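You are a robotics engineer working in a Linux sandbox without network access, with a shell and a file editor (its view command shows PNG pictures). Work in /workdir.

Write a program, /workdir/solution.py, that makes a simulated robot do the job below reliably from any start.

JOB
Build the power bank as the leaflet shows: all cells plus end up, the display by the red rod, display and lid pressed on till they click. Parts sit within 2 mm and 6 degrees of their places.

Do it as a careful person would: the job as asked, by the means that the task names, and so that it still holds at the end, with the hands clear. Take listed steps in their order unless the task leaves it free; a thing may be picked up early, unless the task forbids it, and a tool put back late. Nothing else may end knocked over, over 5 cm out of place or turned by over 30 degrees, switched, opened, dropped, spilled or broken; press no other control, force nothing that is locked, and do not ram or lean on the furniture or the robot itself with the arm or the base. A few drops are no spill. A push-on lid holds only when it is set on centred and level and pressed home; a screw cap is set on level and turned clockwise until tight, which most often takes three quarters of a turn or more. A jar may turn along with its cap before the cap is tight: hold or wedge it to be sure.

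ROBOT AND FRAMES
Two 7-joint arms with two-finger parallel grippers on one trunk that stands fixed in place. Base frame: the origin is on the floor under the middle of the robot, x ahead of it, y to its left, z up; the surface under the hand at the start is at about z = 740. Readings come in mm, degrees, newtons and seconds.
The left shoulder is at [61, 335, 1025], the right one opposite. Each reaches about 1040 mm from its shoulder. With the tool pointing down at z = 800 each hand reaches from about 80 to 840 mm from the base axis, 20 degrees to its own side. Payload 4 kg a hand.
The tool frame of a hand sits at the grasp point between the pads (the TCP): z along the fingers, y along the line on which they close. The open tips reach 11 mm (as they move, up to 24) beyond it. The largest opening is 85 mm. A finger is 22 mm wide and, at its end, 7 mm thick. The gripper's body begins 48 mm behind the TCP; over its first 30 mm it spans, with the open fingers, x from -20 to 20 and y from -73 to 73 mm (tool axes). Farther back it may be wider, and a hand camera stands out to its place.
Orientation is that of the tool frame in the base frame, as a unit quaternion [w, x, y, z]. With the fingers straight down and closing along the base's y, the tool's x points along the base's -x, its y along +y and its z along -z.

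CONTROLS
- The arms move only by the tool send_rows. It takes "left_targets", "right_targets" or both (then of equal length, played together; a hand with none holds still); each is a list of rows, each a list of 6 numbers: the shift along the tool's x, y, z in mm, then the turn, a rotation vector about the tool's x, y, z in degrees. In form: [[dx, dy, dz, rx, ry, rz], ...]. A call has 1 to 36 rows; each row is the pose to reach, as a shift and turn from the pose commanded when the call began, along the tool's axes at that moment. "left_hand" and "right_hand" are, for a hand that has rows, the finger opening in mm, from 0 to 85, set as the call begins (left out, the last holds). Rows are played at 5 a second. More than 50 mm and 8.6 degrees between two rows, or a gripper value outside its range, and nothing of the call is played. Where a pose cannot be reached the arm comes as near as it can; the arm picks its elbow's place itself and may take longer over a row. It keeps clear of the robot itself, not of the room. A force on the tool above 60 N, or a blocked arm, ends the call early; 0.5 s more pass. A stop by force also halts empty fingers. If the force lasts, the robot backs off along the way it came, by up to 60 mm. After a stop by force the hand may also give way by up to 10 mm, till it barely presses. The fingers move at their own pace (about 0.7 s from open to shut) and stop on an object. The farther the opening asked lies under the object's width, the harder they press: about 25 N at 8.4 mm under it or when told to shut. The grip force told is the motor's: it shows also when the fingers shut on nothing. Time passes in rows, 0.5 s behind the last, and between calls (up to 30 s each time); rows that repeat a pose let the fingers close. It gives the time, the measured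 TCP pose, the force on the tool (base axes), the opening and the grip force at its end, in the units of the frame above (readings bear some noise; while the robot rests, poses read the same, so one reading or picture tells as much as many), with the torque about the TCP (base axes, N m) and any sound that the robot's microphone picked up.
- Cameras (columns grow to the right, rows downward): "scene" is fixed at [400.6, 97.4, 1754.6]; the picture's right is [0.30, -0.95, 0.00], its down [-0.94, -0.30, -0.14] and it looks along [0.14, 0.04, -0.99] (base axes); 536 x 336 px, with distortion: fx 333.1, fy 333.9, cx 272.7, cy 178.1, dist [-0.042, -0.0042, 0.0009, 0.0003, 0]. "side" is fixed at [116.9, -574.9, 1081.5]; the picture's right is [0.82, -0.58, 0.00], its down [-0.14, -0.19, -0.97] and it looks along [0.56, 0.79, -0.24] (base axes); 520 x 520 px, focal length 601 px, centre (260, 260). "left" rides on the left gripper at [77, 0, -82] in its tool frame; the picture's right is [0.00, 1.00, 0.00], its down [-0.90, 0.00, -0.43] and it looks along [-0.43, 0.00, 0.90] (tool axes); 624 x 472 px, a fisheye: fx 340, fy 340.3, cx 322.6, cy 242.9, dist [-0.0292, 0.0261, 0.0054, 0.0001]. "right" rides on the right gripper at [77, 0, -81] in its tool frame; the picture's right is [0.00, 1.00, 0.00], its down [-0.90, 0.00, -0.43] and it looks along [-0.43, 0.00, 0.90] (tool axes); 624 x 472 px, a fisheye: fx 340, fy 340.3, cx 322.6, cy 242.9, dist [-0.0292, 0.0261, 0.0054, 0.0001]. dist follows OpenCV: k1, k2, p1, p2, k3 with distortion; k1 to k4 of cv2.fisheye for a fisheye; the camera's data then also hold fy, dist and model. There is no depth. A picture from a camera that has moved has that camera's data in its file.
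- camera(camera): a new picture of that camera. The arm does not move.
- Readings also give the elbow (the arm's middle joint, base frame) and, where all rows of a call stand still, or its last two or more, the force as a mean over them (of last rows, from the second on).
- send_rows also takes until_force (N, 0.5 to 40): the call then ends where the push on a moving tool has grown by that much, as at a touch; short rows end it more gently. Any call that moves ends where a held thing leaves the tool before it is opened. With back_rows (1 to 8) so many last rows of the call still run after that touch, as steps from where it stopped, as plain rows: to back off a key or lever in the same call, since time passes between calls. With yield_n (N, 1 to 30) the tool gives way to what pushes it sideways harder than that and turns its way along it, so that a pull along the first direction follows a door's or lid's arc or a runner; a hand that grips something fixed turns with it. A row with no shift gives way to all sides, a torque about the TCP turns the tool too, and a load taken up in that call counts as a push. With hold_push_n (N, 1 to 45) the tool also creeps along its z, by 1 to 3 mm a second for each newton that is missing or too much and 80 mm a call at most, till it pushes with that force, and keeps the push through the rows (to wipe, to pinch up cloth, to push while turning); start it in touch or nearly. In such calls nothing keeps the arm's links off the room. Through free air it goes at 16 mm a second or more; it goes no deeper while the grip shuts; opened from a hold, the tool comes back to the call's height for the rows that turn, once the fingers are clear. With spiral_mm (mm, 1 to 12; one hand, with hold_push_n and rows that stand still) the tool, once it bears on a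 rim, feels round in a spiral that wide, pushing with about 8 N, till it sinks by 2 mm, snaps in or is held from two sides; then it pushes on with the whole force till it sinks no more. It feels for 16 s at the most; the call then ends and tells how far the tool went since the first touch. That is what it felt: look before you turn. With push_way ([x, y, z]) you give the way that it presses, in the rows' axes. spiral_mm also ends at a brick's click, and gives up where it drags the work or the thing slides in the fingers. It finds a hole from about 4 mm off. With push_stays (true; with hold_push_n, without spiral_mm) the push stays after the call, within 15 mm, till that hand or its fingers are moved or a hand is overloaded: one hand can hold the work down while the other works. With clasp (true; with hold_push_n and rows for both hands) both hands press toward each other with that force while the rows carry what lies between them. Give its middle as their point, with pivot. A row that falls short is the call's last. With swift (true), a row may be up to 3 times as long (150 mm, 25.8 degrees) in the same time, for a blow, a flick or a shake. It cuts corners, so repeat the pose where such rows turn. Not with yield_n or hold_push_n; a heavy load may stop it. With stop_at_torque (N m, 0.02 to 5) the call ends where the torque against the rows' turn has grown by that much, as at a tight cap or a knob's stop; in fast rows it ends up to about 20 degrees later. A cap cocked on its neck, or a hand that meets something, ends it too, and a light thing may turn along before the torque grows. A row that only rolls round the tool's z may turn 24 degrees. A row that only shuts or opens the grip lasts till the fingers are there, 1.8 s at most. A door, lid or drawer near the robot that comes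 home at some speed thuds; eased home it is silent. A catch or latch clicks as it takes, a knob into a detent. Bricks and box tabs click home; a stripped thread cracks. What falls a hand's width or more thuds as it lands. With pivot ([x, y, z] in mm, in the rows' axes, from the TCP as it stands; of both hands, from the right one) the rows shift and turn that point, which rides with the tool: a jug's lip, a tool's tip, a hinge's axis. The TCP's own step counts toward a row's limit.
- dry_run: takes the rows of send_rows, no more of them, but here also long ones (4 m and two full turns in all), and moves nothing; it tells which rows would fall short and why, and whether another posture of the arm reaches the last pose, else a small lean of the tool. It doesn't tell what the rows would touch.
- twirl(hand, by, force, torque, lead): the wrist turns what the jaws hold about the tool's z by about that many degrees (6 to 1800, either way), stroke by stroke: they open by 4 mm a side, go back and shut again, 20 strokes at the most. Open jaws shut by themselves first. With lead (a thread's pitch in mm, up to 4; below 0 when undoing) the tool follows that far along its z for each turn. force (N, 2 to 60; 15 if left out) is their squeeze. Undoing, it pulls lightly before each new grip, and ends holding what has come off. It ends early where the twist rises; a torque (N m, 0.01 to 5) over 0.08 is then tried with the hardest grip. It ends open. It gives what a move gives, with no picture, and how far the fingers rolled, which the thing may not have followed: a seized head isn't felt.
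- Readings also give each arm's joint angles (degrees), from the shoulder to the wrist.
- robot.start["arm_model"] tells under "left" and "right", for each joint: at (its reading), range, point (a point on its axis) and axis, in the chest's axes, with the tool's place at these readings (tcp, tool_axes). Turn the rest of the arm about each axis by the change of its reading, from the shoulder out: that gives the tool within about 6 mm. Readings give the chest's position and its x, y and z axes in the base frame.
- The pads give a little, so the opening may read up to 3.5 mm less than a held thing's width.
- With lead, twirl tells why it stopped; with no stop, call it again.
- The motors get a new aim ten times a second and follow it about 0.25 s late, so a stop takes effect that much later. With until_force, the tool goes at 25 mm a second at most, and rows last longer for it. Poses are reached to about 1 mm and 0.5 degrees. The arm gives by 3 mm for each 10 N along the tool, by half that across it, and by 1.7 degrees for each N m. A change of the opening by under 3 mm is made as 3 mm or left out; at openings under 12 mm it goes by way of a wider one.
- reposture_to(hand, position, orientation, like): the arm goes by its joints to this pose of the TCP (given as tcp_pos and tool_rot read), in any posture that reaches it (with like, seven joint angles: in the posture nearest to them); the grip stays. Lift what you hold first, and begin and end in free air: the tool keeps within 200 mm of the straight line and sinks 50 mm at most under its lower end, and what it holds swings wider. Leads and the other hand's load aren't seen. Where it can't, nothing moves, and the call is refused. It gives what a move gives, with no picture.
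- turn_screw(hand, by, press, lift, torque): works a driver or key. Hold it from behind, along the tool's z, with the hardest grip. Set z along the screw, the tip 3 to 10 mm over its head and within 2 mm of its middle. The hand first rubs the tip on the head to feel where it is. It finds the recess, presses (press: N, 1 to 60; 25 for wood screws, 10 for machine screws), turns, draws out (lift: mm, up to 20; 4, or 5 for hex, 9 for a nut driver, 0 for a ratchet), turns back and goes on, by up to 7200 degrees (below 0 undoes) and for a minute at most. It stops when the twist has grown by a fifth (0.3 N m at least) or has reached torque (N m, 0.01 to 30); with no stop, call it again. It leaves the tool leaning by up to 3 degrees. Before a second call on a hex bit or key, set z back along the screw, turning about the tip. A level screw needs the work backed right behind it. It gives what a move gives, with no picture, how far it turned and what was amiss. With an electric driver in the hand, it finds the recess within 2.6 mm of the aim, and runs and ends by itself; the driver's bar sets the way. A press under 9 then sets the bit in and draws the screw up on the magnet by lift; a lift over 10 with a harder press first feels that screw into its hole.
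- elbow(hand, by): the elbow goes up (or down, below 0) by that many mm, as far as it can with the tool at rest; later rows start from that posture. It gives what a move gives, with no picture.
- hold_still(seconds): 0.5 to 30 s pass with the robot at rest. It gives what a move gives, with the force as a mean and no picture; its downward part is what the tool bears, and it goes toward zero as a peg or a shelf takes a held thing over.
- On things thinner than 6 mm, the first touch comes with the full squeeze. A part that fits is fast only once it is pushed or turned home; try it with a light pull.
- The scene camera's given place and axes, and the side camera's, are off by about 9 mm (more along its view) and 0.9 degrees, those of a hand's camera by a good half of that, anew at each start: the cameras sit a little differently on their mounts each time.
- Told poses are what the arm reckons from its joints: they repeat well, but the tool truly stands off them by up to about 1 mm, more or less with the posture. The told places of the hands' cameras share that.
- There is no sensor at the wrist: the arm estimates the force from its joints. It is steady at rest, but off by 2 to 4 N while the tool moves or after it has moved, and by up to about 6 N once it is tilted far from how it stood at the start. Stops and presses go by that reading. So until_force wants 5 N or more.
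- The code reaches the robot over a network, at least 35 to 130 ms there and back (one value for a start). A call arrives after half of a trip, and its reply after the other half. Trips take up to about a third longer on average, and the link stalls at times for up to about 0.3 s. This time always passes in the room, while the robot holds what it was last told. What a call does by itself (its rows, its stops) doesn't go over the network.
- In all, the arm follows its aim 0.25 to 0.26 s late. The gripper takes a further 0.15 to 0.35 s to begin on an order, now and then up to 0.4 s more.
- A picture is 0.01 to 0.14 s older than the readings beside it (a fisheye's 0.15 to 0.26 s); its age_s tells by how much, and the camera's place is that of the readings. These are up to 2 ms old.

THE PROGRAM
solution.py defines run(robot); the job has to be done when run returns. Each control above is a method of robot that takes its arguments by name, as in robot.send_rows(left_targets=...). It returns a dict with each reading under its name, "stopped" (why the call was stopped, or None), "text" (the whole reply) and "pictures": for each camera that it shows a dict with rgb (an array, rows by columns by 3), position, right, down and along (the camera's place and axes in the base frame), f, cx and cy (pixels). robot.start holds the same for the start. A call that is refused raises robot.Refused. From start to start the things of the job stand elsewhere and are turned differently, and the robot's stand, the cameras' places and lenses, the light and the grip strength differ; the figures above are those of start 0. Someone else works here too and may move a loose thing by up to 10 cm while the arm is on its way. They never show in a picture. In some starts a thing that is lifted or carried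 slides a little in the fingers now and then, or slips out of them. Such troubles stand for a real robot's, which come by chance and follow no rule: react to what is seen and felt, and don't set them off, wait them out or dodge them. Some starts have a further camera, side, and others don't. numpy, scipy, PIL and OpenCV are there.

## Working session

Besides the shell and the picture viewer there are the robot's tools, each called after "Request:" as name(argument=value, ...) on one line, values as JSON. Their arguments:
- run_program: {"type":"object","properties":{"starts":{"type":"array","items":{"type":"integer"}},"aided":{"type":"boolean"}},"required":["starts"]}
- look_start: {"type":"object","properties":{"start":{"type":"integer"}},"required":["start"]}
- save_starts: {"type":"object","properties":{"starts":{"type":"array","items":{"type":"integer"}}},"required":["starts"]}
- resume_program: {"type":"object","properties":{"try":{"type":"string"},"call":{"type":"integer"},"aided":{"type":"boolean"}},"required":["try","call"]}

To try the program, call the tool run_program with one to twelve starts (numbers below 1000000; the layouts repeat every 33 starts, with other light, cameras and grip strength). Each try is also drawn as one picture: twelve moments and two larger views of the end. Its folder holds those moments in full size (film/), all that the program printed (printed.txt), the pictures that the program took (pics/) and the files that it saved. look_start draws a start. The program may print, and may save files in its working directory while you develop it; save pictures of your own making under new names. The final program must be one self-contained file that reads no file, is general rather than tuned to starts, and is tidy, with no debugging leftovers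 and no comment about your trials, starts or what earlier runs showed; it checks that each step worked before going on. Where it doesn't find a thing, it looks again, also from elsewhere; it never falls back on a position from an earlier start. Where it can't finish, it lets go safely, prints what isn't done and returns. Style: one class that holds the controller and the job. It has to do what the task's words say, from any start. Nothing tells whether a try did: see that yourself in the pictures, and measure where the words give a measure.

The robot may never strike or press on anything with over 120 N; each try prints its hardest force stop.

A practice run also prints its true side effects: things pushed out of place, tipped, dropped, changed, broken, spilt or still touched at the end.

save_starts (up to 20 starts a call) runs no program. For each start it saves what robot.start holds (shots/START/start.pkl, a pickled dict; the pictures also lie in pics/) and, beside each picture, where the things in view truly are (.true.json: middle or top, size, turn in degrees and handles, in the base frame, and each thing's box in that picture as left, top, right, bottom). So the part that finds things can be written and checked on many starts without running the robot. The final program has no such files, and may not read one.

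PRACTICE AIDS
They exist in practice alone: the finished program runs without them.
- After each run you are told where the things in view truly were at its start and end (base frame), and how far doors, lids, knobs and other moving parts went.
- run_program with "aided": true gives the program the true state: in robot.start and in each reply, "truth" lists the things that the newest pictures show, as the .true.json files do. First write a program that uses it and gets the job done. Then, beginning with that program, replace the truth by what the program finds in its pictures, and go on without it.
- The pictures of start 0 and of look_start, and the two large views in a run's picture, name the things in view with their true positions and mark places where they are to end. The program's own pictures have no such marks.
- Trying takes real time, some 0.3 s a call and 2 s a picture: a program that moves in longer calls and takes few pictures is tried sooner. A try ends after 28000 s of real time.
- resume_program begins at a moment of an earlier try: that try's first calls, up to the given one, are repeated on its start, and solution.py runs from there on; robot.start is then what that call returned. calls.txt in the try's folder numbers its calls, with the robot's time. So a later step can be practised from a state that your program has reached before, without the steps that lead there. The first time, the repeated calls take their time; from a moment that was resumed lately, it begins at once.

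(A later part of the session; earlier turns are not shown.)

```bash
cd /workdir/src; cat p2_parts.py p2b_find.py p2c_hold.py
```

```text
# ---------------------------------------------------------------- the bench, in the jig's frame

TABLE, MAT, CEILING = -16.5, -10.5, 110
SAG = 18
ROD = 65.5
PITCH = 20.8
BORES = PITCH * np.arange(-2.5, 3)

JIG_FRAME = [slab(0, 83, 24.6, 2.5, -10, 0, "t"), slab(0, 73.1, 14.6, 0.2, -5, 0, "h")]
RODS = [disc(x, 1.55, 4, 82, "s") for x in (-ROD, ROD)]
JIG = shape(*JIG_FRAME, *RODS)
RISERS = [(shift(y=110), slab(215, 50, 6.5, 0, MAT, -3.5)), (shift(y=52), slab(215, 50, 6.5, 0, MAT, -3.5))]
GROUND = [(shift(), slab(0, 2000, 2000, 0, -60, TABLE)), (shift(y=55), slab(0, 340, 160, 0, -60, MAT)), *RISERS]
RINGS = [(shift(y=y), disc(x, 13.2, MAT, 0)) for x in (160, 215, 270) for y in (-5, -60)]
RING_BOXES = np.array([apply(pose, box_of(ring)) for pose, ring in RINGS])
MAT_BOXES = np.array([apply(pose, box_of(prism)) + [[-1], [1]] for pose, prism in GROUND[1:]])
SIGN = shift(y=209), slab(0, 40, 9, 0, MAT, 23)
LEAFLET = frame((0, 236, TABLE), roll=-28) @ shift(y=10), slab(-12, 252, 10, 0, 0, 320)
CHARGER = shift(y=98), slab(-525, 150, 45, 0, TABLE, 20)
CABLES = shift(y=-45), slab(-550, 152, 68, 0, TABLE, -11)
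SCREENS = [(LEAFLET[0], box_of(LEAFLET[1]))]
FIXTURES = [
    (shift(), JIG_FRAME[0]), (shift(), slab(0, 71.5, 13.1, 8.5, 0, 4.2)),
    *[(shift(), disc(x, 2.5, 0, 85)) for x in (-ROD, ROD)],
    *RINGS, SIGN, LEAFLET, CHARGER, CABLES]
LOOK_ALIKES = [SIGN, LEAFLET, CHARGER, (shift(), JIG_FRAME[0])]
STACK = shift(), slab(0, 68, 6, 0, -10, 85)

# Regions to search: the spots that the right hand looks at (the left one mirrors them), middle and half size.
ON_MAT = ((100, 135), (300, 135), (300, -75), (100, -75)), (0, 20), (440, 260)
ROUND_MAT = ((100, -250), (340, -250), (500, -130), (500, 90)), (0, -80), (660, 360)


def ground_under(spot, half, things=()):
    """Points all over a foot of that half size, and the height under them of the ground or of low things on it."""
    foot = np.array(list(itertools.product(np.linspace(-1, 1, 29), np.linspace(-1, 1, 9), [0]))) * (*half, 1)
    points, heights = apply(frame((*spot[:2, 3], 0), heading(spot)), foot), np.full(len(foot), TABLE)
    for pose, prism in [*GROUND, *things]:
        above, below = (apply(inv(pose), points + (0, 0, z)) for z in (50, -50))
        tops = (50 - 100 * free_share(above, below, box_of(prism))).round(1)
        heights = np.maximum(heights, tops) if tops.max() < 25 else heights
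    return foot, heights


def settled(spot, half, things):
    """The ways in which a flat foot of that half size can come to rest at a spot, on the things or not, as poses."""
    planes = set()
    for foot, heights in (ground_under(spot, half), ground_under(spot, half, things)):
        planes |= {(height, 0, 0) for height in heights if np.mean(heights == height) > 0.4}
        if np.ptp(heights):
            planes |= {tuple(linprog((1, x, y), -np.c_[np.ones(len(foot)), foot[:, :2]], -heights,
                                     bounds=(None, None)).x.round(3))
                       for x, y in np.array([(0.08, 0), (-0.08, 0), (0, 0.3), (0, -0.3)]) * half}
    return [frame((*spot[:2, 3], z), heading(spot), *np.degrees(np.arctan((-along, across))))
            for z, along, across in planes if np.hypot(along, across) < 0.7]


def solids(obstacles):
    """Packs (pose, prism) pairs into arrays."""
    return SimpleNamespace(
        centres=np.array([apply(pose, box_of(prism).mean(0)) for pose, prism in obstacles]),
        axes=np.array([pose[:3, :3].T for pose, _ in obstacles]),
        cores=np.array([(*(prism.half - prism.radius), (prism.high - prism.low) / 2) for _, prism in obstacles]),
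        radii=np.array([prism.radius for _, prism in obstacles]))


def clearance(pose, boxes, packed):
    """Least gap between boxes that ride with the pose and the solids, by separating axes."""
    own = np.broadcast_to(pose[:3, :3].T, packed.axes.shape)
    crossed = np.cross(packed.axes[:, :, None], own[:, None]).reshape(-1, 9, 3) + (0, 0, 1e-6)
    axes = np.concatenate([packed.axes, own, crossed / norm(crossed, axis=2, keepdims=True)], 1)
    shares = np.abs(axes @ packed.axes.transpose(0, 2, 1))
    theirs = (shares * packed.cores[:, None]).sum(2) + packed.radii[:, None] * norm(shares[..., :2], axis=2)
    ours = np.abs(axes @ pose[:3, :3]) @ (boxes[:, 1] - boxes[:, 0]).T / 2
    apart = np.abs(axes @ apply(pose, boxes.mean(1)).T - axes @ packed.centres[..., None])
    return (apart - ours - theirs[..., None]).max(1).min()


GROUND_SOLIDS = solids(GROUND)


# ---------------------------------------------------------------- the parts

def rod_holes(z):
    return [disc(x, 2.1, 0, z, "h") for x in (-ROD, ROD)]


def resting(body, pitch=0, roll=0):
    """A way to lie: the part's pose over the middle of its foot, and the foot's half size."""
    turn = frame(pitch=pitch, roll=roll) @ shift(z=-body.high / 2)
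    spans = np.abs(turn[:3, :3]) @ (*body.half, body.high / 2)
    foot = np.maximum(spans[:2] - (0.3, 0.95 if abs(pitch) == 90 else 0) * np.array(body.radius), 0.5)
    return SimpleNamespace(pose=shift(z=spans[2]) @ turn, foot=foot, upright=not (pitch or roll))


def grip_of(width, tip, span, length, offsets=(0,), pose=shift(), tilts=(0, 15, 30, 45, 60), max_tilt=30):
    """A way to take a part by two faces that are width apart and 2 * length long.

    tip is the usual height of the finger tips on the part and span the heights that they may have;
    pose places the grip, offsets move it along the faces and tilts lean the hand; max_tilt is
    the most that the hand may lean while it fits the part, below 0 for a grip that only moves it.
    """
    return SimpleNamespace(width=width, tip=tip, span=span, length=length, offsets=offsets,
                           pose=pose, tilts=tilts, max_tilt=max_tilt)


def kind_of(name, prisms, colour, grips, lying=(), directed=False, mottle=0.11):
    """A kind of part: colour is its tint and mottle how far it may look off that,
    lying its other ways to lie; directed if its ends differ."""
    body = prisms[0]
    return SimpleNamespace(
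        name=name, model=shape(*prisms), body=body, colour=np.array(colour), mottle=mottle, grips=grips,
        directed=directed, round=body.half[0] == body.radius, repeating=any(prism.x == BORES[0] for prism in prisms),
        solids=[body] + [prism for prism in prisms[1:] if "o" in prism.edges or not prism.edges],
        rests=[resting(body, *angles) for angles in ((), *lying)])


def end_grip(width, tip, span):
    """A grip from beyond an end of a long part, to draw it out of a tight spot."""
    return grip_of(width, tip, span, 62, (-56, 56), tilts=(0, 30, 45, 60), max_tilt=-1)


NEUTRAL = (-0.02, -0.03)
ALONG = (0, -18, 18, -36, 36)
SPRING_BOARD = kind_of(
    "spring board", [slab(0, 70, 11, 7.4, 0, 1.6, "t"), *rod_holes(1.6), *[disc(x, 6.4, 0, 1.6, "h") for x in BORES],
                     slab(0, 58.4, 6.4, 6.4, 1.6, 5.2)],
    (-0.25, -0.21), [grip_of(22, -3.5, (-5.8, -2), 60, ALONG),
                     grip_of(12.6, 1.8, (1.8, 2), 60, (0, -PITCH, PITCH), tilts=(0,))], mottle=0.17)
GREY_HOLDER = kind_of(
    "grey holder", [slab(0, 70.5, 12, 7.6, 0, 18, "tbs"), *rod_holes(18), *[disc(x, 9.5, 0, 18, "h") for x in BORES]],
    NEUTRAL, [grip_of(24, 5, (2, 11), 60, ALONG), end_grip(24, 9, (2, 13))])
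CELL = kind_of(
    "cell", [disc(0, 9.1, 0, 65), disc(0, 9.05, 1, 64, "tbs"), disc(0, 7.4, 0, 65, "h"), disc(0, 3.3, 0, 65, "h")],
    (0.12, 0.22), [grip_of(18.2, 35, (20, 55), 0),
                   grip_of(18.2, 26, (20, 55), 0, (-3, 3), tilts=(45, 60, 90, 135), max_tilt=-1),
                   *[grip_of(width, tip, (-9, 9), 32, offsets, frame((0, 0, 32.5), 0, pitch) @ frame(yaw=yaw), (0,), -1)
                     for width, tip, offsets, yaw in ((18.2, -3, range(-27, 28, 9), 0), (65, -2, (0, -6, 6), 90))
                     for pitch in (90, -90)]],
    [(90, 0), (0, 180)], mottle=0.09)
WHITE_HOLDER = kind_of(
    "white holder", [slab(0, 70.5, 12, 7.55, 0, 12, "tbs"), *rod_holes(12), *[disc(x, 4.5, 0, 12, "h") for x in BORES]],
    NEUTRAL, [grip_of(24, 2.5, (2, 7), 60, ALONG), end_grip(24, 2.5, (2, 7))])
CONTROL_BOARD = kind_of(
    "control board", [slab(0, 70, 11, 7.4, 0, 1.6, "t"), *rod_holes(1.6),
                      *[slab(x, 7.4, 3.7, 0.2, 1.6, 13.3, "to") for x in (-44, -22)],
                      slab(12, 4.5, 4.5, 0.2, 1.6, 5.2, "to"), slab(42, 13, 5.9, 0.2, 1.6, 5.1, "tbo")],
    (-0.11, 0.2), [grip_of(7.4, 3.8, (2.8, 8), 17, (0, -11, 11), shift(x=-33))], directed=True)
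DISPLAY = kind_of(
    "display", [slab(0, 15, 8, 0.3, 0, 8, "bs"), slab(0, 14.25, 7.15, 0.2, 0, 8, "h"),
                slab(-1.2, 10.75, 4.65, 0.2, 0, 8, "h"), slab(10.4, 1, 1.85, 0.2, 0, 8, "h"),
                *[slab(x, 1.85, 2.65, 0.2, 0, 8, "h") for x in (-8.25, -3.65, 0.9, 5.5)]],
    (-0.04, 0), [grip_of(16, 2.2, (2, 4.5), 14, (0, -8, 8), max_tilt=15),
                 grip_of(30, 2, (2, 4.5), 6, (0, -5, 5), frame(yaw=90), max_tilt=-1)], directed=True)
BUTTON = kind_of(
    "button", [disc(0, 6, 1.5, 10.5, "tso"), disc(0, 7.3, 0, 1.5, "b")],
    (0.26, -0.2), [grip_of(12, 2.8, (2, 6), 0, (0, -6, 6), max_tilt=15),
                   grip_of(12, -3.5, (-4, 7.5), 0, (-2.5, 2.5), tilts=(45,), max_tilt=-1),
                   grip_of(10.5, -4, (-6, 0), 0, (0, -6, 6), frame((0, 0, 5.25), roll=90), (0,), -1)], [(96, 0)])
SLEEVE = kind_of(
    "sleeve", [slab(0, 73, 14.6, 10, 0, 88, "tbs"), slab(0, 71.5, 13.1, 8.5, 0, 88, "h")],
    (-0.07, -0.06), [grip_of(29.2, 63, (40, 75), 60, ALONG), end_grip(29.2, 63, (40, 75))], [(0, 90)])
LID = kind_of(
    "lid", [slab(0, 73, 14.55, 10.2, 6.5, 9, "tbo"), *[slab(x, 8, 4.2, 0.2, 0, 9, "h") for x in (-44, -22)],
            disc(12, 6.8, 0, 9, "h"), slab(42, 15.8, 8.6, 0.2, 0, 9, "h")],
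    NEUTRAL, [grip_of(29, 4.5, (2, 4.5), 60, ALONG[:3], max_tilt=0),
              grip_of(29, 2, (2, 5), 60, ALONG, max_tilt=-1), end_grip(29, 2, (2, 5))], directed=True)


def step_of(kind, x, z, entry, touch, on=None, aside=55, drop=0, clicks=False):
    """A step of the leaflet: the part's seat in the jig, the height at which it first meets the stack,
    where on it the finger tips may press, the part that it is aligned with, how far beside the stack
    it is checked and how far above its seat it is let go."""
    return SimpleNamespace(kind=kind, pose=shift(x, 0, z), entry=entry, touch=touch, on=on, aside=aside,
                           drop=drop, clicks=clicks)


STEPS = [
    step_of(SPRING_BOARD, 0, 4.2, 84, shift(z=5.2), drop=5),
    step_of(GREY_HOLDER, 0, 5.9, 84, shift(z=18)),
    *[step_of(CELL, x, 8.8, 24, frame((0, 0, 65), 90), on=GREY_HOLDER) for x in BORES],
    step_of(WHITE_HOLDER, 0, 64, 84, shift(z=12)),
    step_of(CONTROL_BOARD, 0, 75.7, 84, shift(-33, 0, 13.3)),
    step_of(DISPLAY, 42, 81.3, 85, shift(z=8), on=CONTROL_BOARD, aside=44, drop=0.7, clicks=True),
    step_of(BUTTON, 12, 80.7, 85, None, on=CONTROL_BOARD, aside=44),
    step_of(SLEEVE, 0, 0, 86, shift(-7, -16, 88), on=WHITE_HOLDER),
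    step_of(LID, 0, 82, 90, shift(-7, 0, 9), on=CONTROL_BOARD, aside=44, drop=2, clicks=True)]
KINDS = {step.kind.name: step.kind for step in STEPS}
NUDGES = np.array([(0, -0.9), (0, 0.9), (-1, 0), (1, 0)])


# ---------------------------------------------------------------- recognising parts

def nearest_views(views, point, count=3):
    showing = [view for view in views if in_sight(view, point[None], SCREENS)[0]]
    return sorted(showing, key=lambda view: norm(view.camera[:3, 3] - point))[:count]


def off_tint(tints, colour):
    """How far tints are from a colour, which glare may have paled."""
    share = np.clip(tints @ colour / (colour @ colour), 0.55, 1)
    return norm(tints - share[..., None] * colour, axis=-1)


def off_colour(views, kind, pose):
    inside = itertools.product(*[np.linspace(low, high, count + 2)[1:-1]
                                 for low, high, count in zip(*box_of(kind.body), (15, 5, 3))])
    return off_tint(tint_at(views, apply(pose, list(inside))), kind.colour)


def shades(view, points):
    """Brightness at a grid of base-frame points."""
    pixels = project(view, apply(inv(view.camera), points)).astype(np.float32)
    return cv2.remap(view.image, pixels, None, cv2.INTER_LINEAR).sum(-1)


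def cell_reversed(views, pose, blockers):
    """Whether the nearest view of an end has a cell the other way round: only the plus end has a button."""
    face = np.array([(r * np.cos(angle), r * np.sin(angle), 1)
                     for r in (1.2, 2.4, 3.2, 4, 4.8) for angle in np.arange(16) * np.pi / 8])
    for view in views:
        eye = apply(inv(pose), view.camera[:3, 3])
        end = 65 * (eye[2] > 32)
        points = apply(pose, face * (1, 1, end))
        seen = in_sight(view, points, [(shift(), MAT_BOXES), *blockers])
        if abs(eye[2] - 32.5) - 32.5 > 0.4 * norm(eye - (0, 0, end)) and seen.mean() > 0.5:
            shade = shades(view, points[None, seen])[0]
            pattern = shade - face[seen] @ np.linalg.lstsq(face[seen], shade, rcond=None)[0]
            return (pattern.std() > 0.06 * shade.mean()) != (end > 0)
    return False


def display_reversed(views, pose):
    """Whether the battery sign on the display's face fits the views better the other way round."""
    grid = np.stack([*np.meshgrid(np.linspace(-16, 16, 129), np.linspace(-7, 7, 57)), np.full((57, 129), 8)], -1)
    marks = [(1, prism) for prism in DISPLAY.model.prisms[2:]] + [(-1, slab(-1.2, 9.9, 3.8, 0, 0, 8))]
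    sign = sum(weight * (np.abs(grid[..., :2] - (prism.x, 0)) < prism.half).all(-1) for weight, prism in marks)
    sign = cv2.GaussianBlur(sign.astype(np.float32), (0, 0), 2)[5:-5, 12:-12]
    forward, backward = (sum(cv2.matchTemplate(shades(view, apply(pose, grid)), way, cv2.TM_CCOEFF_NORMED).max()
                             for view in views) for way in (sign, sign[:, ::-1].copy()))
    return backward > forward


def looks_reversed(views, kind, pose, blockers):
    """Whether a part whose outline tells nothing of its ends lies the other way round."""
    views = nearest_views(views, apply(pose, box_of(kind.body).mean(0)), len(views))
    if kind is CELL:
        return cell_reversed(views, pose, blockers)
    return kind is DISPLAY and display_reversed(views[:3], pose)


def examine(views, kind, rest, spot, things, blockers=SCREENS, earlier=()):
    """The part that rests about at a spot among the things, tried at each turn that may look alike."""
    axes = np.abs(rest.pose[:3, :3].T)
    stubby = kind is BUTTON and not rest.upright
    hops = [axes @ (1.5, 0, 0), axes @ (0, 1.5, 0)] + [(PITCH, 0, 0)] * kind.repeating

    def best_of(grounds):
        fits = [fit(views, kind.model, ground @ rest.pose,
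                    np.r_[axes @ (3, 3, 1.2), axes @ (4, 1.5, 3)] if lean(ground) > 0.5 else
                    np.r_[axes @ (3, 3, 0.4), axes @ (0.5, 0.3, 12 if stubby else 3)],
                    (6, 4, 3, 3, 2, 2), blockers) for ground in grounds]
        return improved(max(fits, key=lambda found: found.score), views, kind.model, hops, blockers)

    turns = range(0, 360, 30 if stubby and not earlier else 180 if kind.directed else 360)
    grounds = [ground for turn in turns for ground in settled(spot @ frame(yaw=turn), rest.foot, things)]
    best = best_of(grounds + [spot] * bool(earlier or lean(spot) > 0.5))
    seen_in = [*views, *earlier]
    if looks_reversed(seen_in, kind, best.pose, blockers):
        pose = best.pose @ (frame((0, 0, 65), roll=180) if kind is CELL else frame(yaw=180))
        rest = min(kind.rests, key=lambda other: abs(other.pose[2, 2] - pose[2, 2]))
        best = best_of([pose @ inv(rest.pose)])
    stain = off_colour(views, kind, best.pose)
    return SimpleNamespace(kind=kind, rest=rest, spot=best.pose @ inv(rest.pose), pose=best.pose, views=seen_in,
                           score=best.score, stain=stain, shows=best.score > 0.38 and stain < kind.mottle)


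def placed(kind, rest, spot):
    return SimpleNamespace(kind=kind, rest=rest, spot=spot, pose=spot @ rest.pose, views=[], score=1)


def on_look_alike(spot):
    """Whether a spot lies on a fixture whose edges can pass for a part's."""
    column = np.array([((-3, -3, TABLE), (3, 3, 15))])
    return clearance(shift(*spot[:2, 3]), column, solids(LOOK_ALIKES)) < 0


def search(views, kind, rest, centre, half, things, raised):
    """Places in a region at which the views may show a part, each with its merit; if raised, on top of things."""
    points, tangents, _ = visible_edges(kind.model, apply(inv(rest.pose), (0, 0, 1e4)))
    points, tangents = apply(rest.pose, points), tangents @ rest.pose[:3, :3].T
    level = np.median(points[:, 2])
    keep = (np.abs(points[:, 2] - level) < 4) & (np.abs(tangents[:, 2]) < 0.5)
    length = np.ptp(points[:, 0])
    yaws = [0] if kind.round and rest.upright else range(0, 180, int(550 / max(length, 50)))
    found = []
    for floor in (MAT + 9, MAT + 18) if raised else (MAT, MAT + 7 if length > 100 and level < 5 else TABLE):
        plan = overhead(views, (*centre, floor - 1 + level), half, 2 if length > 100 else 1.5)
        score, best_yaw = scan(plan, points[keep, :2], tangents[keep][:, [1, 0]] * (1, -1), yaws)
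        if norm(kind.colour) > 0.15 and kind is not CELL:
            score -= 2 * np.clip(off_tint(cv2.blur(plan.maps[..., 2:], (5, 5)), kind.colour) - 0.07, 0, 0.1)
        best = [peak for peak in peaks(plan, score, best_yaw, 25, 12 + length / 5) if not on_look_alike(peak[1])]
        for strength, spot in best[:5 if length > 100 else 14]:
            near = nearest_views(views, spot[:3, 3])
            if strength > 0.15 and near:
                part = examine(near, kind, rest, spot, things)
                part.merit = part.score + strength - 3 * max(0, part.stain - 0.07)
                found += [part] if part.shows and not overlap(part, [STACK]) else []
    return found


def purple_share(views, grid):
    """For each point of a grid, the share of the views in which it has a cell's colour."""
    votes, count = 0, 0
    for view in views:
        purple = cv2.morphologyEx(np.uint8(off_tint(tint(view.image), CELL.colour) < 0.09),
                                  cv2.MORPH_CLOSE, np.ones((7, 7)))
        floor = grid[:, :, :1]
        seen = in_sight(view, floor.reshape(-1, 3), SCREENS).reshape(floor.shape[:3])
        seen &= norm(floor - view.camera[:3, 3], axis=-1) < 480
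        pixels = project(view, apply(inv(view.camera), grid))
        shown = map_coordinates(purple, np.moveaxis(pixels[..., ::-1], -1, 0), float, order=0, cval=-1)
        seen = seen & (shown >= 0)
        votes, count = votes + seen * shown, count + seen
    return votes / np.maximum(count, 2.5)


def search_slanted(views, centre, half, things, cells):
    """Cells at any slant, other than the known ones, where several views agree on their colour."""
    origin, step = np.r_[np.subtract(centre, half), TABLE], 4
    grid = origin + step * np.moveaxis(np.indices((half[0] // 2, half[1] // 2, 24)), 0, -1)
    share = purple_share(views, grid)
    for cell in cells:
        share[(np.abs(apply(inv(cell.pose), grid) - (0, 0, 32.5)) < (13, 13, 45)).all(-1)] = 0
    blobs, count = label(share > 0.6)
    share = gaussian_filter(share ** 2, 1)
    slants = [frame(yaw=yaw, pitch=pitch) for pitch in range(6, 91, 7) for yaw in range(0, 360, 10)]
    axes = np.array([slant[:3, 2] for slant in slants])[:, None] * np.linspace(-28, 28, 7)[:, None]
    found = []
    for middles in (grid[blobs == number] for number in range(1, count + 1)):
        if len(middles) > 60:
            lines = middles[::len(middles) // 400 + 1, None, None] + axes
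            strength = map_coordinates(share, np.moveaxis(lines - origin, -1, 0) / step, order=1).mean(-1)
            middle, slant = np.unravel_index((strength * (lines[:, :, 0, 2] < 20)).argmax(), strength.shape)
            guess = shift(*lines[middle, slant, 3]) @ slants[slant] @ shift(z=-32.5)
            near = nearest_views(views, lines[middle, slant, 3], 4)
            pose = max((fit(near, CELL.model, guess @ shift(z=z), (5, 5, 5, 8, 8, 0.1), (8, 6, 4, 3, 2, 2), SCREENS,
                            pivot=(0, 0, 32.5)) for z in (-6, 0, 6)), key=lambda other: other.score).pose
            rest = CELL.rests[int(lean(pose) > 45)]
            part = examine(near, CELL, rest, pose @ inv(rest.pose), things)
            part.merit = part.score + strength[middle, slant]
            found += [part] if part.shows and part.score > 0.5 else []
    return found


def bodies(part):
    return [(part.pose, prism) for prism in part.kind.solids]


def corners_of(pose, box):
    return apply(pose, list(itertools.product(*box.T)))


def top_of(part):
    return max(corners_of(part.pose, box_of(prism))[:, 2].max() for prism in part.kind.solids)


def overlap(part, things):
    """Whether a finding claims the room of one of the things."""
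    core = box_of(part.kind.body) + [[1], [-1]] * np.array([3, 3, -3])
    return clearance(part.pose, core[None], solids(things)) < -2


# ---------------------------------------------------------------- ways to hold a part

PAD = np.array(list(itertools.product(np.arange(-11, 11.1, 0.5), [0], np.arange(-30, 0.1, 0.5))))


@functools.cache
def holds(name, final):
    """The ways to hold the kind of part of that name by its outside, best first; if final, only those that can fit it.

    tool is the tool's pose on the part while it is carried, approach its pose as the fingers shut
    and lead the pose from which it comes; twin turns the part into a pose that looks the same.
    """
    kind, ways = KINDS[name], []
    for number, grip in enumerate(kind.grips):
        rolls = (0,) if final else (0, -4, 4, -8, 8, -14, 14)
        for offset, tilt in itertools.product(grip.offsets, range(-135, 136, 15)):
            if abs(tilt) not in grip.tilts or (final and abs(tilt) > grip.max_tilt):
                continue
            height = grip.tip + 11 * abs(np.sin(np.radians(tilt)))
            pad = apply(pointing((offset, 0, height), 0, tilt), PAD)
            lowest = pad[np.abs(pad[:, 0]) < grip.length + 0.3, 2].min(initial=np.inf)
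            fingers = pointing((0, 0, 0), 0, tilt) @ shift(z=-tip_length(grip.width))
            for roll, opening in itertools.product(rolls, (grip.width + 14, grip.width + 8)):
                rise = max(0, grip.span[0] - grip.tip + (opening / 2 + 7) * abs(np.sin(np.radians(roll))))
                cost = ((tilt / 22) ** 2 + max(tilt, 0) / 10 + abs(offset) / 9 + abs(roll) * 1.2 + number
                        + (opening < grip.width + 10))
                for yaw in range(0, 360, 15 if kind.round else 180) if lowest + rise <= grip.span[1] else ():
                    tips = grip.pose @ frame(yaw=yaw * kind.directed) @ shift(offset, 0, height + rise)
                    approach = tips @ frame(roll=roll) @ fingers
                    ways.append(SimpleNamespace(
                        name=(number, offset, tilt, yaw * kind.directed), cost=cost, width=grip.width,
                        opening=opening, roll=roll, drop=max(0, 0.8 - grip.tip), swings=False,
                        tool=tips @ frame(roll=roll / 2 * (kind.body.high < 30)) @ fingers,
                        approach=approach, lead=approach, twin=frame(yaw=0 if kind.directed else yaw)))
    return sorted(ways, key=lambda way: way.cost)


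def wall_holds():
    """The ways to pinch a lying sleeve's upper wall through an open end.

    The hand comes in on a slant, and the sleeve swings into line with the fingers as it is lifted.
    """
    ways = []
    for slant, offset, yaw, end in itertools.product((40, 45, 50), (0, -25, 25), (0, 180), (0, 180)):
        wall, fingers = shift(offset, 13.85, 80), pointing((0, 0, -5), yaw) @ shift(z=-tip_length(8))
        approach = wall @ frame(roll=-slant) @ fingers
        ways.append(SimpleNamespace(
            name=(slant, offset, yaw), cost=slant / 5 + abs(offset) / 9, width=1.5, opening=22, roll=0, drop=0,
            swings=True, tool=wall @ fingers, approach=approach, lead=shift(z=22) @ approach,
            twin=frame((0, 0, 44), pitch=end) @ shift(z=-44)))
    return ways


def shoves(part, turn):
    """The ways to set the shut fingers behind a part that is to be pushed at a turn to its spot's x."""
    ahead = inv(part.rest.pose) @ frame(yaw=turn)
    for prism, yaw, tilt in itertools.product(part.kind.solids, range(0, 360, 90), (0, -20, 20, -40, 40)):
        corners = corners_of(inv(ahead), box_of(prism))
        top = corners[:, 2].max()
        if top > 5:
            tips = corners[:, 0].min() - 17, corners[:, 1].mean(), np.clip(top - 9, 2.8, 5) + abs(tilt) / 5
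            tool = ahead @ pointing(tips, yaw, tilt) @ shift(z=-tip_length(0))
            yield SimpleNamespace(cost=20 + abs(tilt) / 10 + 3 * (yaw % 180 == 0), width=0, opening=0,
                                  approach=tool, lead=tool, twin=shift())


def release_pose(part, hold):
    """The pose in which to let go of a part, so that it comes to rest as it is placed."""
    return shift(z=hold.drop) @ part.pose if part.rest.upright else part.pose @ hold.twin


def without(parts, part):
    return [other for other in parts if other is not part]


def cheapest(plans):
    return min(filter(None, plans), key=lambda plan: plan.cost, default=None)
```

```bash
cd /workdir/src; cat p3_ctl.py p4_job.py
```

```text
class PowerBankBuilder:
    """The controller and the job. Once the jig is found, all poses count from it."""

    def __init__(self, robot):
        self.robot = robot
        self.reading = robot.start
        self.hand = "right"
        self.arms = {}
        for hand in ("left", "right"):
            shoulder = np.add(robot.start["arm_model"][hand]["point"][1], robot.start["chest position"])
            self.arms[hand] = SimpleNamespace(
                shoulder=shoulder, origin=np.eye(4), mount=MOUNT, aim=self.told(hand), doubt=np.ones(6),
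                park=pointing((330, 1.25 * shoulder[1], BENCH + 260), 180), posture=robot.start[hand + "_joint angles"])
        self.loose = []
        self.built = []
        self.vacant = []
        self.tried = []
        self.load = None
        self.clicked = False

    # ------------------------------------------------------------ the arms

    @property
    def arm(self):
        return self.arms[self.hand]

    @property
    def tool(self):
        return inv(self.arm.origin) @ self.told(self.hand)

    @property
    def opening(self):
        return self.reading[self.hand + "_opening"]

    def told(self, hand):
        w, x, y, z = self.reading[hand + "_tool_rot"]
        pose = shift(*self.reading[hand + "_tcp_pos"])
        pose[:3, :3] = Rotation.from_quat([x, y, z, w]).as_matrix()
        return pose

    def rebase(self, hand, origin):
        """Lets the hand's poses count from a new origin."""
        arm, back = self.arms[hand], inv(origin)
        arm.origin, arm.shoulder = arm.origin @ origin, apply(back, arm.shoulder)
        arm.aim, arm.park = back @ arm.aim, back @ arm.park

    def bearing(self, hand, point):
        dx, dy, _ = point - self.arms[hand].shoulder
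        return np.degrees(np.arctan2(dy, dx))

    def twist(self, hand, tool):
        """The tool's heading against the arm's; the wrist cannot turn through zero."""
        return (heading(tool) - self.bearing(hand, apply(tool, (0, 0, -WRIST)))) % 360

    def reaches(self, hand, tool, reach=REACH):
        """Whether the arm can take the pose, with its elbow up and its wrist well within range."""
        wrist = apply(tool, (0, 0, -WRIST)) - self.arms[hand].shoulder
        span = norm(wrist)
        if not (330 < span < reach and 35 < self.twist(hand, tool) < 325):
            return False
        rise = np.arcsin(wrist[2] / span) - np.arccos(
            (span ** 2 + FOREARM ** 2 - UPPER_ARM ** 2) / (2 * span * FOREARM))
        forearm = np.r_[np.cos(rise) * wrist[:2] / norm(wrist[:2]), np.sin(rise)]
        return 10 < np.degrees(np.arccos(forearm @ tool[:3, 2])) < 104

    def within_reach(self, tool, pivot):
        """The pose, leant about the pivot no more than the arm's length asks."""
        axis = np.cross(tool[:3, 2], pivot - self.arm.shoulder)
        nudge = shift(*pivot) @ from_row(np.r_[0, 0, 0, 0.5 * axis / norm(axis)]) @ shift(*-pivot)
        for _ in range(90):
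            if norm(apply(tool, (0, 0, -WRIST)) - self.arm.shoulder) < REACH + 3:
                break
            tool = nudge @ tool
        return tool

    def between(self, start, goal, step):
        """Poses from start to goal, a row apart."""
        first = heading(start)
        turn = self.twist(self.hand, goal) - self.twist(self.hand, start)
        turn += wrap(heading(goal) - first - turn)
        upright = frame(yaw=-first) @ start
        swing = to_row(frame(yaw=-first - turn) @ goal @ inv(upright)) * (0, 0, 0, 1, 1, 1)
        way = goal[:3, 3] - start[:3, 3]
        count = int(max(1, np.ceil(norm(way) / step), np.ceil(np.hypot(turn, norm(swing)) / 8)))
        poses = []
        for share in np.arange(1, count + 1) / count:
            pose = frame(yaw=first + share * turn) @ from_row(share * swing) @ upright
            pose[:3, 3] = start[:3, 3] + share * way
            poses.append(pose)
        return poses

    def play(self, path, **options):
        """Sends one call of rows; tells whether the arm was stopped on the way."""
        arm = self.arm
        options[self.hand + "_targets"] = [to_row(inv(arm.aim) @ pose).tolist() for pose in path]
        self.reading = self.robot.send_rows(**options)
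        self.clicked |= "snap" in str(self.reading.get("heard"))
        stopped = self.reading["stopped"]
        error = to_row(inv(path[-1]) @ self.tool)
        travel = norm(path[-1][:3, 3] - arm.aim[:3, 3])
        free = not stopped and "until_force" not in options and norm(to_row(inv(arm.aim) @ path[-1])) > 2
        short = free and max(norm(error[:3]) / 6, norm(error[3:]) / 3) > 1
        if stopped or short:
            arm.aim, arm.doubt = self.tool, np.ones(6)
        elif free and travel > 2:
            # Rows count from the pose last commanded, which shows only through noisy readings.
            doubt = arm.doubt + np.repeat([(travel / 300) ** 2, 0.01], 3)
            arm.doubt = doubt / (doubt + 1)
            arm.aim = path[-1] @ from_row(arm.doubt * error)
        else:
            arm.aim = path[-1]
        if self.load and (self.opening < self.load.hold.width - 4 or "left the tool" in str(stopped)):
            name, self.load = self.load.kind.name, None
            raise RuntimeError(f"the {name} slipped out of the fingers")
        if short:
            self.regain_posture()
            raise RuntimeError(f"the {self.hand} arm fell short")
        return bool(stopped)

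    def regain_posture(self):
        """Takes the arm by its joints to an upright pose in its usual posture."""
        place = self.tool[:3, 3]
        tool = self.raised(pointing(place, self.bearing(self.hand, place) + 180), CEILING + 60)
        tool = self.arm.origin @ self.within_reach(tool, tool[:3, 3])
        x, y, z, w = Rotation.from_matrix(tool[:3, :3]).as_quat()
        self.reading = self.robot.reposture_to(
            hand=self.hand, position=tool[:3, 3].tolist(), orientation=[w, x, y, z], like=self.arm.posture)
        self.arm.aim = self.tool

    def route(self, goals, step):
        """Rows from the present aim by way of the goals, all within the arm's reach."""
        path = [self.arm.aim]
        for start, goal in zip([self.arm.aim, *goals], goals):
            for pose in self.between(start, goal, step):
                path += self.between(path[-1], self.within_reach(pose, pose[:3, 3]), 49)
        return path[1:] or path

    def move(self, *goals, step=45, grip=None):
        """Takes the tool through free air by way of the goals."""
        path = self.route(goals, step)
        path.append(path[-1])
        options = {} if grip is None else {self.hand + "_hand": float(grip)}
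        for first in range(0, len(path), 24):
            if self.play(path[first:first + 24], **options):
                raise RuntimeError(f"the {self.hand} arm was stopped on its way")

    def feel(self, goal, force, step=45):
        """Goes toward the goal until the force grows; tells whether it did."""
        step = max(step, norm(goal[:3, 3] - self.arm.aim[:3, 3]) / 34)
        return self.play(self.route([goal], step), until_force=force)

    def raised(self, tool, height=CEILING):
        """The pose, raised until the hand and its load are above a height."""
        openings = self.load.hold.width if self.load else 0, 85
        boxes = [(tool, box) for opening in openings for box in hand_boxes(opening)]
        if self.load:
            boxes.append((tool @ self.load.pose, box_of(self.load.kind.body)))
        lowest = min(corners_of(pose, box)[:, 2].min() for pose, box in boxes)
        return shift(z=max(0, height - lowest)) @ tool

    def travel(self, goal, grip=None):
        """Up, across above everything on the bench, and down to the goal; upright if the wrist needs it."""
        ends = self.raised(self.arm.aim), self.raised(goal)
        corners = ends
        if not all(self.reaches(self.hand, pose, REACH + 5) for pose in self.route(ends, 45)):
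            corners = ends[0], *[self.raised(pointing(pose[:3, 3], heading(pose))) for pose in ends], ends[1]
        self.move(*corners, goal, grip=grip)

    def use(self, hand):
        """Parks the other hand."""
        if hand != self.hand:
            self.travel(self.arm.park)
            self.hand = hand

    # ------------------------------------------------------------ seeing

    def look(self):
        self.reading = self.robot.hold_still(seconds=0.5)
        picture = self.robot.camera(camera=self.hand)["pictures"][self.hand]
        left, _, right = np.linalg.svd(np.array([picture["right"], picture["down"], picture["along"]]).T)
        tool = self.told(self.hand)
        tool[:3, :3] = left @ right @ MOUNT[:3, :3].T
        tool = inv(self.arm.origin) @ tool
        return SimpleNamespace(
            tool=tool, camera=tool @ self.arm.mount, hand_boxes=hand_boxes(self.opening)[1:] + [[-1.2], [1.2]],
            lens=[picture["f"], picture["fy"], picture["cx"], picture["cy"], *picture["dist"]],
            image=cv2.GaussianBlur(picture["rgb"].astype(np.float32), (0, 0), 0.6))

    def view_from(self, spot, twist=180, tilt=0, distance=150):
        """Takes a picture of a spot from above it."""
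        spot = np.asarray(spot, float)
        tool = pointing(spot, self.bearing(self.hand, spot) + twist, tilt) @ shift(-35, 0, -distance)
        self.travel(self.raised(self.within_reach(tool, spot)), grip=85)
        return self.look()

    def jig_in(self, view, near, half):
        """The jig's pose as one view shows it, or None."""
        plan = overhead([view], near, half, 2)
        top = shape(*JIG_FRAME)
        for _, pose in peaks(plan, *scan(plan, top.points[:, :2], top.normals, range(0, 180, 3)), 3, 30):
            found = fit([view], top, pose, (8, 8, 15, 1.5, 1.5, 3), (6, 4, 3, 2, 2))
            found = fit([view], JIG, found.pose, (3, 3, 5, 1.5, 1.5, 1), (4, 3, 2, 2))
            reds = [tint_at([view], apply(found.pose, [(x, 0, z) for z in range(10, 70, 3)]))[0]
                    for x in (ROD, -ROD)]
            if found.score > 0.6 and abs(reds[0] - reds[1]) > 0.06:
                return found.pose @ frame(yaw=0 if reds[0] > reds[1] else 180)
        return None

    def find_jig(self):
        """Looks over the bench until the jig shows, and counts from there."""
        for hand in self.arms:
            self.rebase(hand, shift(z=BENCH - TABLE))
        for hand, x, y in (("left", 600, 150), ("left", 600, 330), ("left", 450, 200),
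                           ("right", 600, 0), ("right", 600, -300), ("right", 450, -200)):
            self.use(hand)
            jig = self.jig_in(self.view_from((x, y, 0), distance=220), (x, y, 0), (200, 280))
            if jig is not None:
                for name in self.arms:
                    self.rebase(name, frame((*jig[:2, 3], 0), heading(jig)))
                return
        raise RuntimeError("the jig was not found")

    def calibrate(self, views):
        """Finds how the camera sits on its mount from the jig and the fingers in the views."""
        sightings = [(view, self.jig_in(view, (0, 0, 0), (115, 55))) for view in views]
        sightings = [(view.tool, inv(view.camera) @ jig) for view, jig in sightings if jig is not None]
        if len(sightings) < 4:
            raise RuntimeError(f"the {self.hand} camera saw too little of the jig")
        tip = tip_length(self.opening)
        pads = shape(*[slab(side * (self.opening / 2 + 3.5), 3.5, 11, 0.2, -37.5, 0, "tbs") for side in (-1, 1)])
        pads_pose, pads_seen = frame((0, 0, tip), 90), []

        def misfit(unknown):
            mount, back = MOUNT @ from_row(unknown[:6]), inv(frame(unknown[6:9], unknown[9]))
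            return np.concatenate(
                [unknown / (6, 6, 6, 0.6, 0.6, 0.6, 50, 50, 1, 5)]
                + [to_row(back @ tool @ mount @ jig) / (0.5, 0.5, 0.7, 0.8, 0.4, 0.1) for tool, jig in sightings]
                + [(apply(mount, tips) - pads_pose[:3, 3]) / 0.1 for tips in pads_seen])

        unknown = least_squares(misfit, np.zeros(10), loss="soft_l1").x
        unknown = least_squares(misfit, unknown, loss="cauchy", f_scale=2).x
        mount = MOUNT @ from_row(unknown[:6])
        bare = [SimpleNamespace(**{**vars(view), "camera": mount, "hand_boxes": []}) for view in views]
        found = fit(bare, pads, pads_pose, (3, 3, 3, 0.01, 0.01, 0.01), (8, 5, 3, 2, 2))
        if found.score > 0.35:
            pads_seen.append(apply(inv(mount), found.pose[:3, 3]))
            unknown = least_squares(misfit, unknown, loss="soft_l1", f_scale=2).x
            unknown = least_squares(misfit, unknown, loss="cauchy", f_scale=2).x
        self.arm.mount, jig = MOUNT @ from_row(unknown[:6]), frame(unknown[6:9], unknown[9])
        self.rebase(self.hand, jig)
        for view in views:
            view.tool = inv(jig) @ view.tool
            view.camera = view.tool @ self.arm.mount

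    def survey(self, hand, spots, twist=180):
        """Pictures of the hand's half of a region."""
        self.use(hand)
        side = 1 if hand == "right" else -1
        return [self.view_from((side * x, y, 0), twist, distance=205) for x, y in spots]

    def first_look(self):
        """Calibrates both cameras and finds the parts."""
        self.find_jig()
        views, (spots, *region) = [], ON_MAT
        for hand in self.arms:
            self.use(hand)
            own = [self.view_from((0, 0, 0), twist, tilt)
                   for twist, tilt in ((180, -15), (100, -15), (100, 15), (260, 15), (260, -15))]
            views += self.survey(hand, spots)
            self.calibrate(own + views[-len(spots):])
        self.take_stock(views, *region)

    def missing(self, kind):
        """How many parts of a kind are neither built in nor known to lie on the bench."""
        return sum(step.kind is kind for step in STEPS[len(self.built):]) - sum(
            part.kind is kind for part in self.loose)

    def accept(self, findings, least):
        """Takes the best findings of missing parts for true, down to a least merit."""
        for part in findings:
            part.merit -= 0.4 * sum(other.kind is part.kind and norm(other.pose[:3, 3] - part.pose[:3, 3]) < 10
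                                    for other in self.vacant)
        for part in sorted(findings, key=lambda part: -part.merit):
            if (part.merit > least and self.missing(part.kind)
                    and not any(overlap(part, bodies(other)) for other in self.loose)):
                self.loose.append(part)

    def take_stock(self, views, centre, half, least=0.8):
        """Searches a region of the views for missing parts: as they usually rest, toppled, and on other things."""
        def sweep(ways, raised=False):
            things = self.surroundings(self.loose)
            self.accept([part for kind, rest in ways if self.missing(kind)
                         for part in search(views, kind, rest, centre, half, things, raised)], least)

        usual = [(kind, kind.rests[0]) for kind in KINDS.values()] + [(BUTTON, BUTTON.rests[1])]
        sweep(usual)
        if self.missing(CELL):
            cells = [part for part in self.loose + self.built if part.kind is CELL]
            self.accept(search_slanted(views, centre, half, self.surroundings(self.loose), cells), least)
        sweep([(SLEEVE, SLEEVE.rests[1])])
        sweep(usual, raised=True)

    def confirm(self, views):
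        """Forgets the loose parts that the views do not clearly show where they were."""
        known, self.loose = self.loose, []
        for part in known:
            near = nearest_views(views, part.spot[:3, 3])
            found = examine(near, part.kind, part.rest, part.spot, self.surroundings(without(known, part)),
                            earlier=part.views)
            if found.shows and found.score > 0.45:
                self.loose.append(found)


    # ------------------------------------------------------------ planning

    def surroundings(self, parts):
        return [body for part in parts + self.built for body in bodies(part)] + FIXTURES

    def obstacles(self, parts):
        return solids(self.surroundings(parts))

    def taking(self, part, hand, hold, things, margin=1):
        """The plan to take a part with a hand in one way, or None if that can't be done."""
        tool, lead = (part.pose @ hold.twin @ pose for pose in (hold.approach, hold.lead))
        if tool[2, 2] > -0.55 or not all(self.reaches(hand, pose) for pose in (tool, shift(z=15) @ lead)):
            return None
        hands = (lead, hand_boxes(hold.opening)), (tool, hand_boxes(hold.width))
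        gap = min(clearance(*boxes, things) for boxes in hands)
        if gap < margin or min(clearance(*boxes, GROUND_SOLIDS) for boxes in hands) < margin - 0.7:
            return None
        cost = hold.cost + max(0, 8 - gap) ** 2 / 6 + (lean(tool) / 20) ** 2 + 0.5 * (hand != self.hand)
        cost += 5 * sum((np.abs(tool - old) < (0.3, 0.3, 0.3, 8)).all() for old in self.tried)
        return SimpleNamespace(part=part, hand=hand, hold=hold, cost=cost, moved=None, push=None)

    def placing(self, kind, hand, hold, pose, lift, things):
        """The pose, or its twin, to which a hand can bring a part that it holds in one way, or None.

        The part must be upright from lift above the pose on.
        """
        for goal in (pose,) if kind.directed else (pose, pose @ frame(yaw=180)):
            tool = goal @ hold.tool
            if tool[2, 2] < -0.45 and all(self.reaches(hand, shift(z=z) @ tool) for z in (0, lift)):
                if min(clearance(tool, hand_boxes(hold.width + 9), packed) for packed in (things, GROUND_SOLIDS)) > 0.2:
                    return goal
        return None

    def plan_direct(self, part, others):
        """The best plan to take a part from among the others straight to its seat, or None."""
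        step = next(step for step in STEPS[len(self.built):] if step.kind is part.kind)
        things, best, goals = self.obstacles(others), None, {}
        release = shift(z=step.drop) @ step.pose
        lift = max(step.entry + 10, 80) - release[2, 3]
        for hold, hand in itertools.product(holds(part.kind.name, True), self.arms):
            if best and hold.cost >= best.cost:
                break
            if (hand, hold.name) not in goals:
                goals[hand, hold.name] = self.placing(part.kind, hand, hold, release, lift, things)
            plan = goals[hand, hold.name] is not None and self.taking(part, hand, hold, things)
            if plan and (best is None or plan.cost < best.cost):
                best, plan.goal = plan, shift(z=-step.drop) @ goals[hand, hold.name]
        return best

    def free_spots(self, kind, rest, others):
        """Spots at which a part can be set down on the mat, the most open ones first."""
        things, box = self.obstacles(others), box_of(kind.body)
        spots = [frame((x, y, MAT), yaw) for y in (100, -72, 65, 135, 30, -30) for x in (0, -90, 90, -180, -260)
                 for yaw in range(0, 360 if kind.directed or not rest.upright else 180, 45)]
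        gaps = [min(clearance(spot @ rest.pose, box[None], things), 60) for spot in spots]
        return [spot for gap, spot in sorted(zip(gaps, spots), key=lambda pair: -pair[0] // 15)
                if gap > 15 and (ground_under(spot, rest.foot + 10)[1] == MAT).all()]

    def plan_detour(self, part, others, behind=None, lying=False):
        """The best plan to stand a part, or else to lay it, where it can be taken anew; or None.

        If another part is behind it, that one must be free to take afterwards.
        """
        kind, things, plans = part.kind, self.obstacles(others), []
        rest, bystanders = kind.rests[lying], without(others, behind)
        ways = wall_holds() if kind is SLEEVE and not part.rest.upright else holds(kind.name, False)
        takings = (self.taking(part, hand, hold, things) for hold, hand in itertools.product(ways, self.arms))
        takings = sorted(itertools.islice(filter(None, takings), 60), key=lambda plan: plan.cost)
        places = [placed(kind, rest, spot) for spot in self.free_spots(kind, rest, others)] if takings else []

        @functools.cache
        def onward_cost(number):
            onward = [(self.plan_detour if lying else self.plan_direct)(places[number], bystanders)]
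            if behind and onward[0]:
                onward.append(self.plan_for(behind, bystanders + [places[number]]))
            return sum(plan.cost if plan else np.inf for plan in onward)

        for plan, (number, moved) in itertools.product(takings, enumerate(places)):
            goal = self.placing(kind, plan.hand, plan.hold, release_pose(moved, plan.hold), 15, things)
            if goal is not None and onward_cost(number) < np.inf:
                cost = plan.cost + onward_cost(number) + 7
                plans.append(SimpleNamespace(**{**vars(plan), "cost": cost, "goal": goal, "moved": moved}))
            if len(plans) == (3 if lying else 12):
                break
        return cheapest(plans)

    def plan_shove(self, part, others):
        """The best plan to push a part with the shut fingers to where it can be taken, or None."""
        things, with_part = self.obstacles(others), self.obstacles(others + [part])
        core = (box_of(part.kind.body) + [[0.7], [-0.7]])[None]
        for length in (30, 60, 90):
            plans = []
            for turn in range(0, 360, 90):
                way = (part.spot @ frame(yaw=turn))[:3, 0] * length
                stages = [shift(*share * way) for share in (0.3, 0.65, 1)]
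                if any(clearance(stage @ part.pose, core, packed) < -0.5
                       for stage in stages for packed in (things, GROUND_SOLIDS)):
                    continue
                moved = placed(part.kind, part.rest, stages[-1] @ part.spot)
                plan = cheapest(
                    self.taking(part, hand, hold, with_part) for hold in shoves(part, turn) for hand in self.arms
                    if all(self.taking(placed(part.kind, part.rest, stage @ part.spot), hand, hold, things)
                           for stage in stages))
                if plan and self.plan_for(moved, others):
                    plan.moved, plan.push = moved, way * (1 + 8 / length)
                    plans.append(plan)
            if plans:
                return cheapest(plans)
        return None

    def plan_for(self, part, others):
        """The best plan for a part that leaves the others where they are, or None."""
        plan = self.plan_direct(part, others)
        if not plan or plan.cost > 8:
            plan = cheapest([plan, self.plan_detour(part, others)])
        if not plan and part.kind.round and not part.rest.upright:
            plan = self.plan_detour(part, others, lying=True)
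        return plan

    def choose(self, step):
        """The next thing to do for a step: fit its part, move that part or one that is in the way, or push it free."""
        parts = [part for part in self.loose if part.kind is step.kind]
        plans = [self.plan_direct(part, without(self.loose, part)) for part in parts]
        if not any(plan and plan.cost < 8 for plan in plans):
            plans = [self.plan_for(part, without(self.loose, part)) for part in parts]
        if not any(plan and plan.cost < 14 for plan in plans):
            for part, other in itertools.product(parts, self.loose):
                if other is not part and norm(other.pose[:2, 3] - part.pose[:2, 3]) < 170:
                    freed = self.plan_for(part, without(without(self.loose, part), other))
                    if freed and all(freed.cost + 7 < plan.cost for plan in plans if plan):
                        plans.append(self.plan_detour(other, without(self.loose, other), part))
        return cheapest(plans) or cheapest(self.plan_shove(part, without(self.loose, part)) for part in parts)
```

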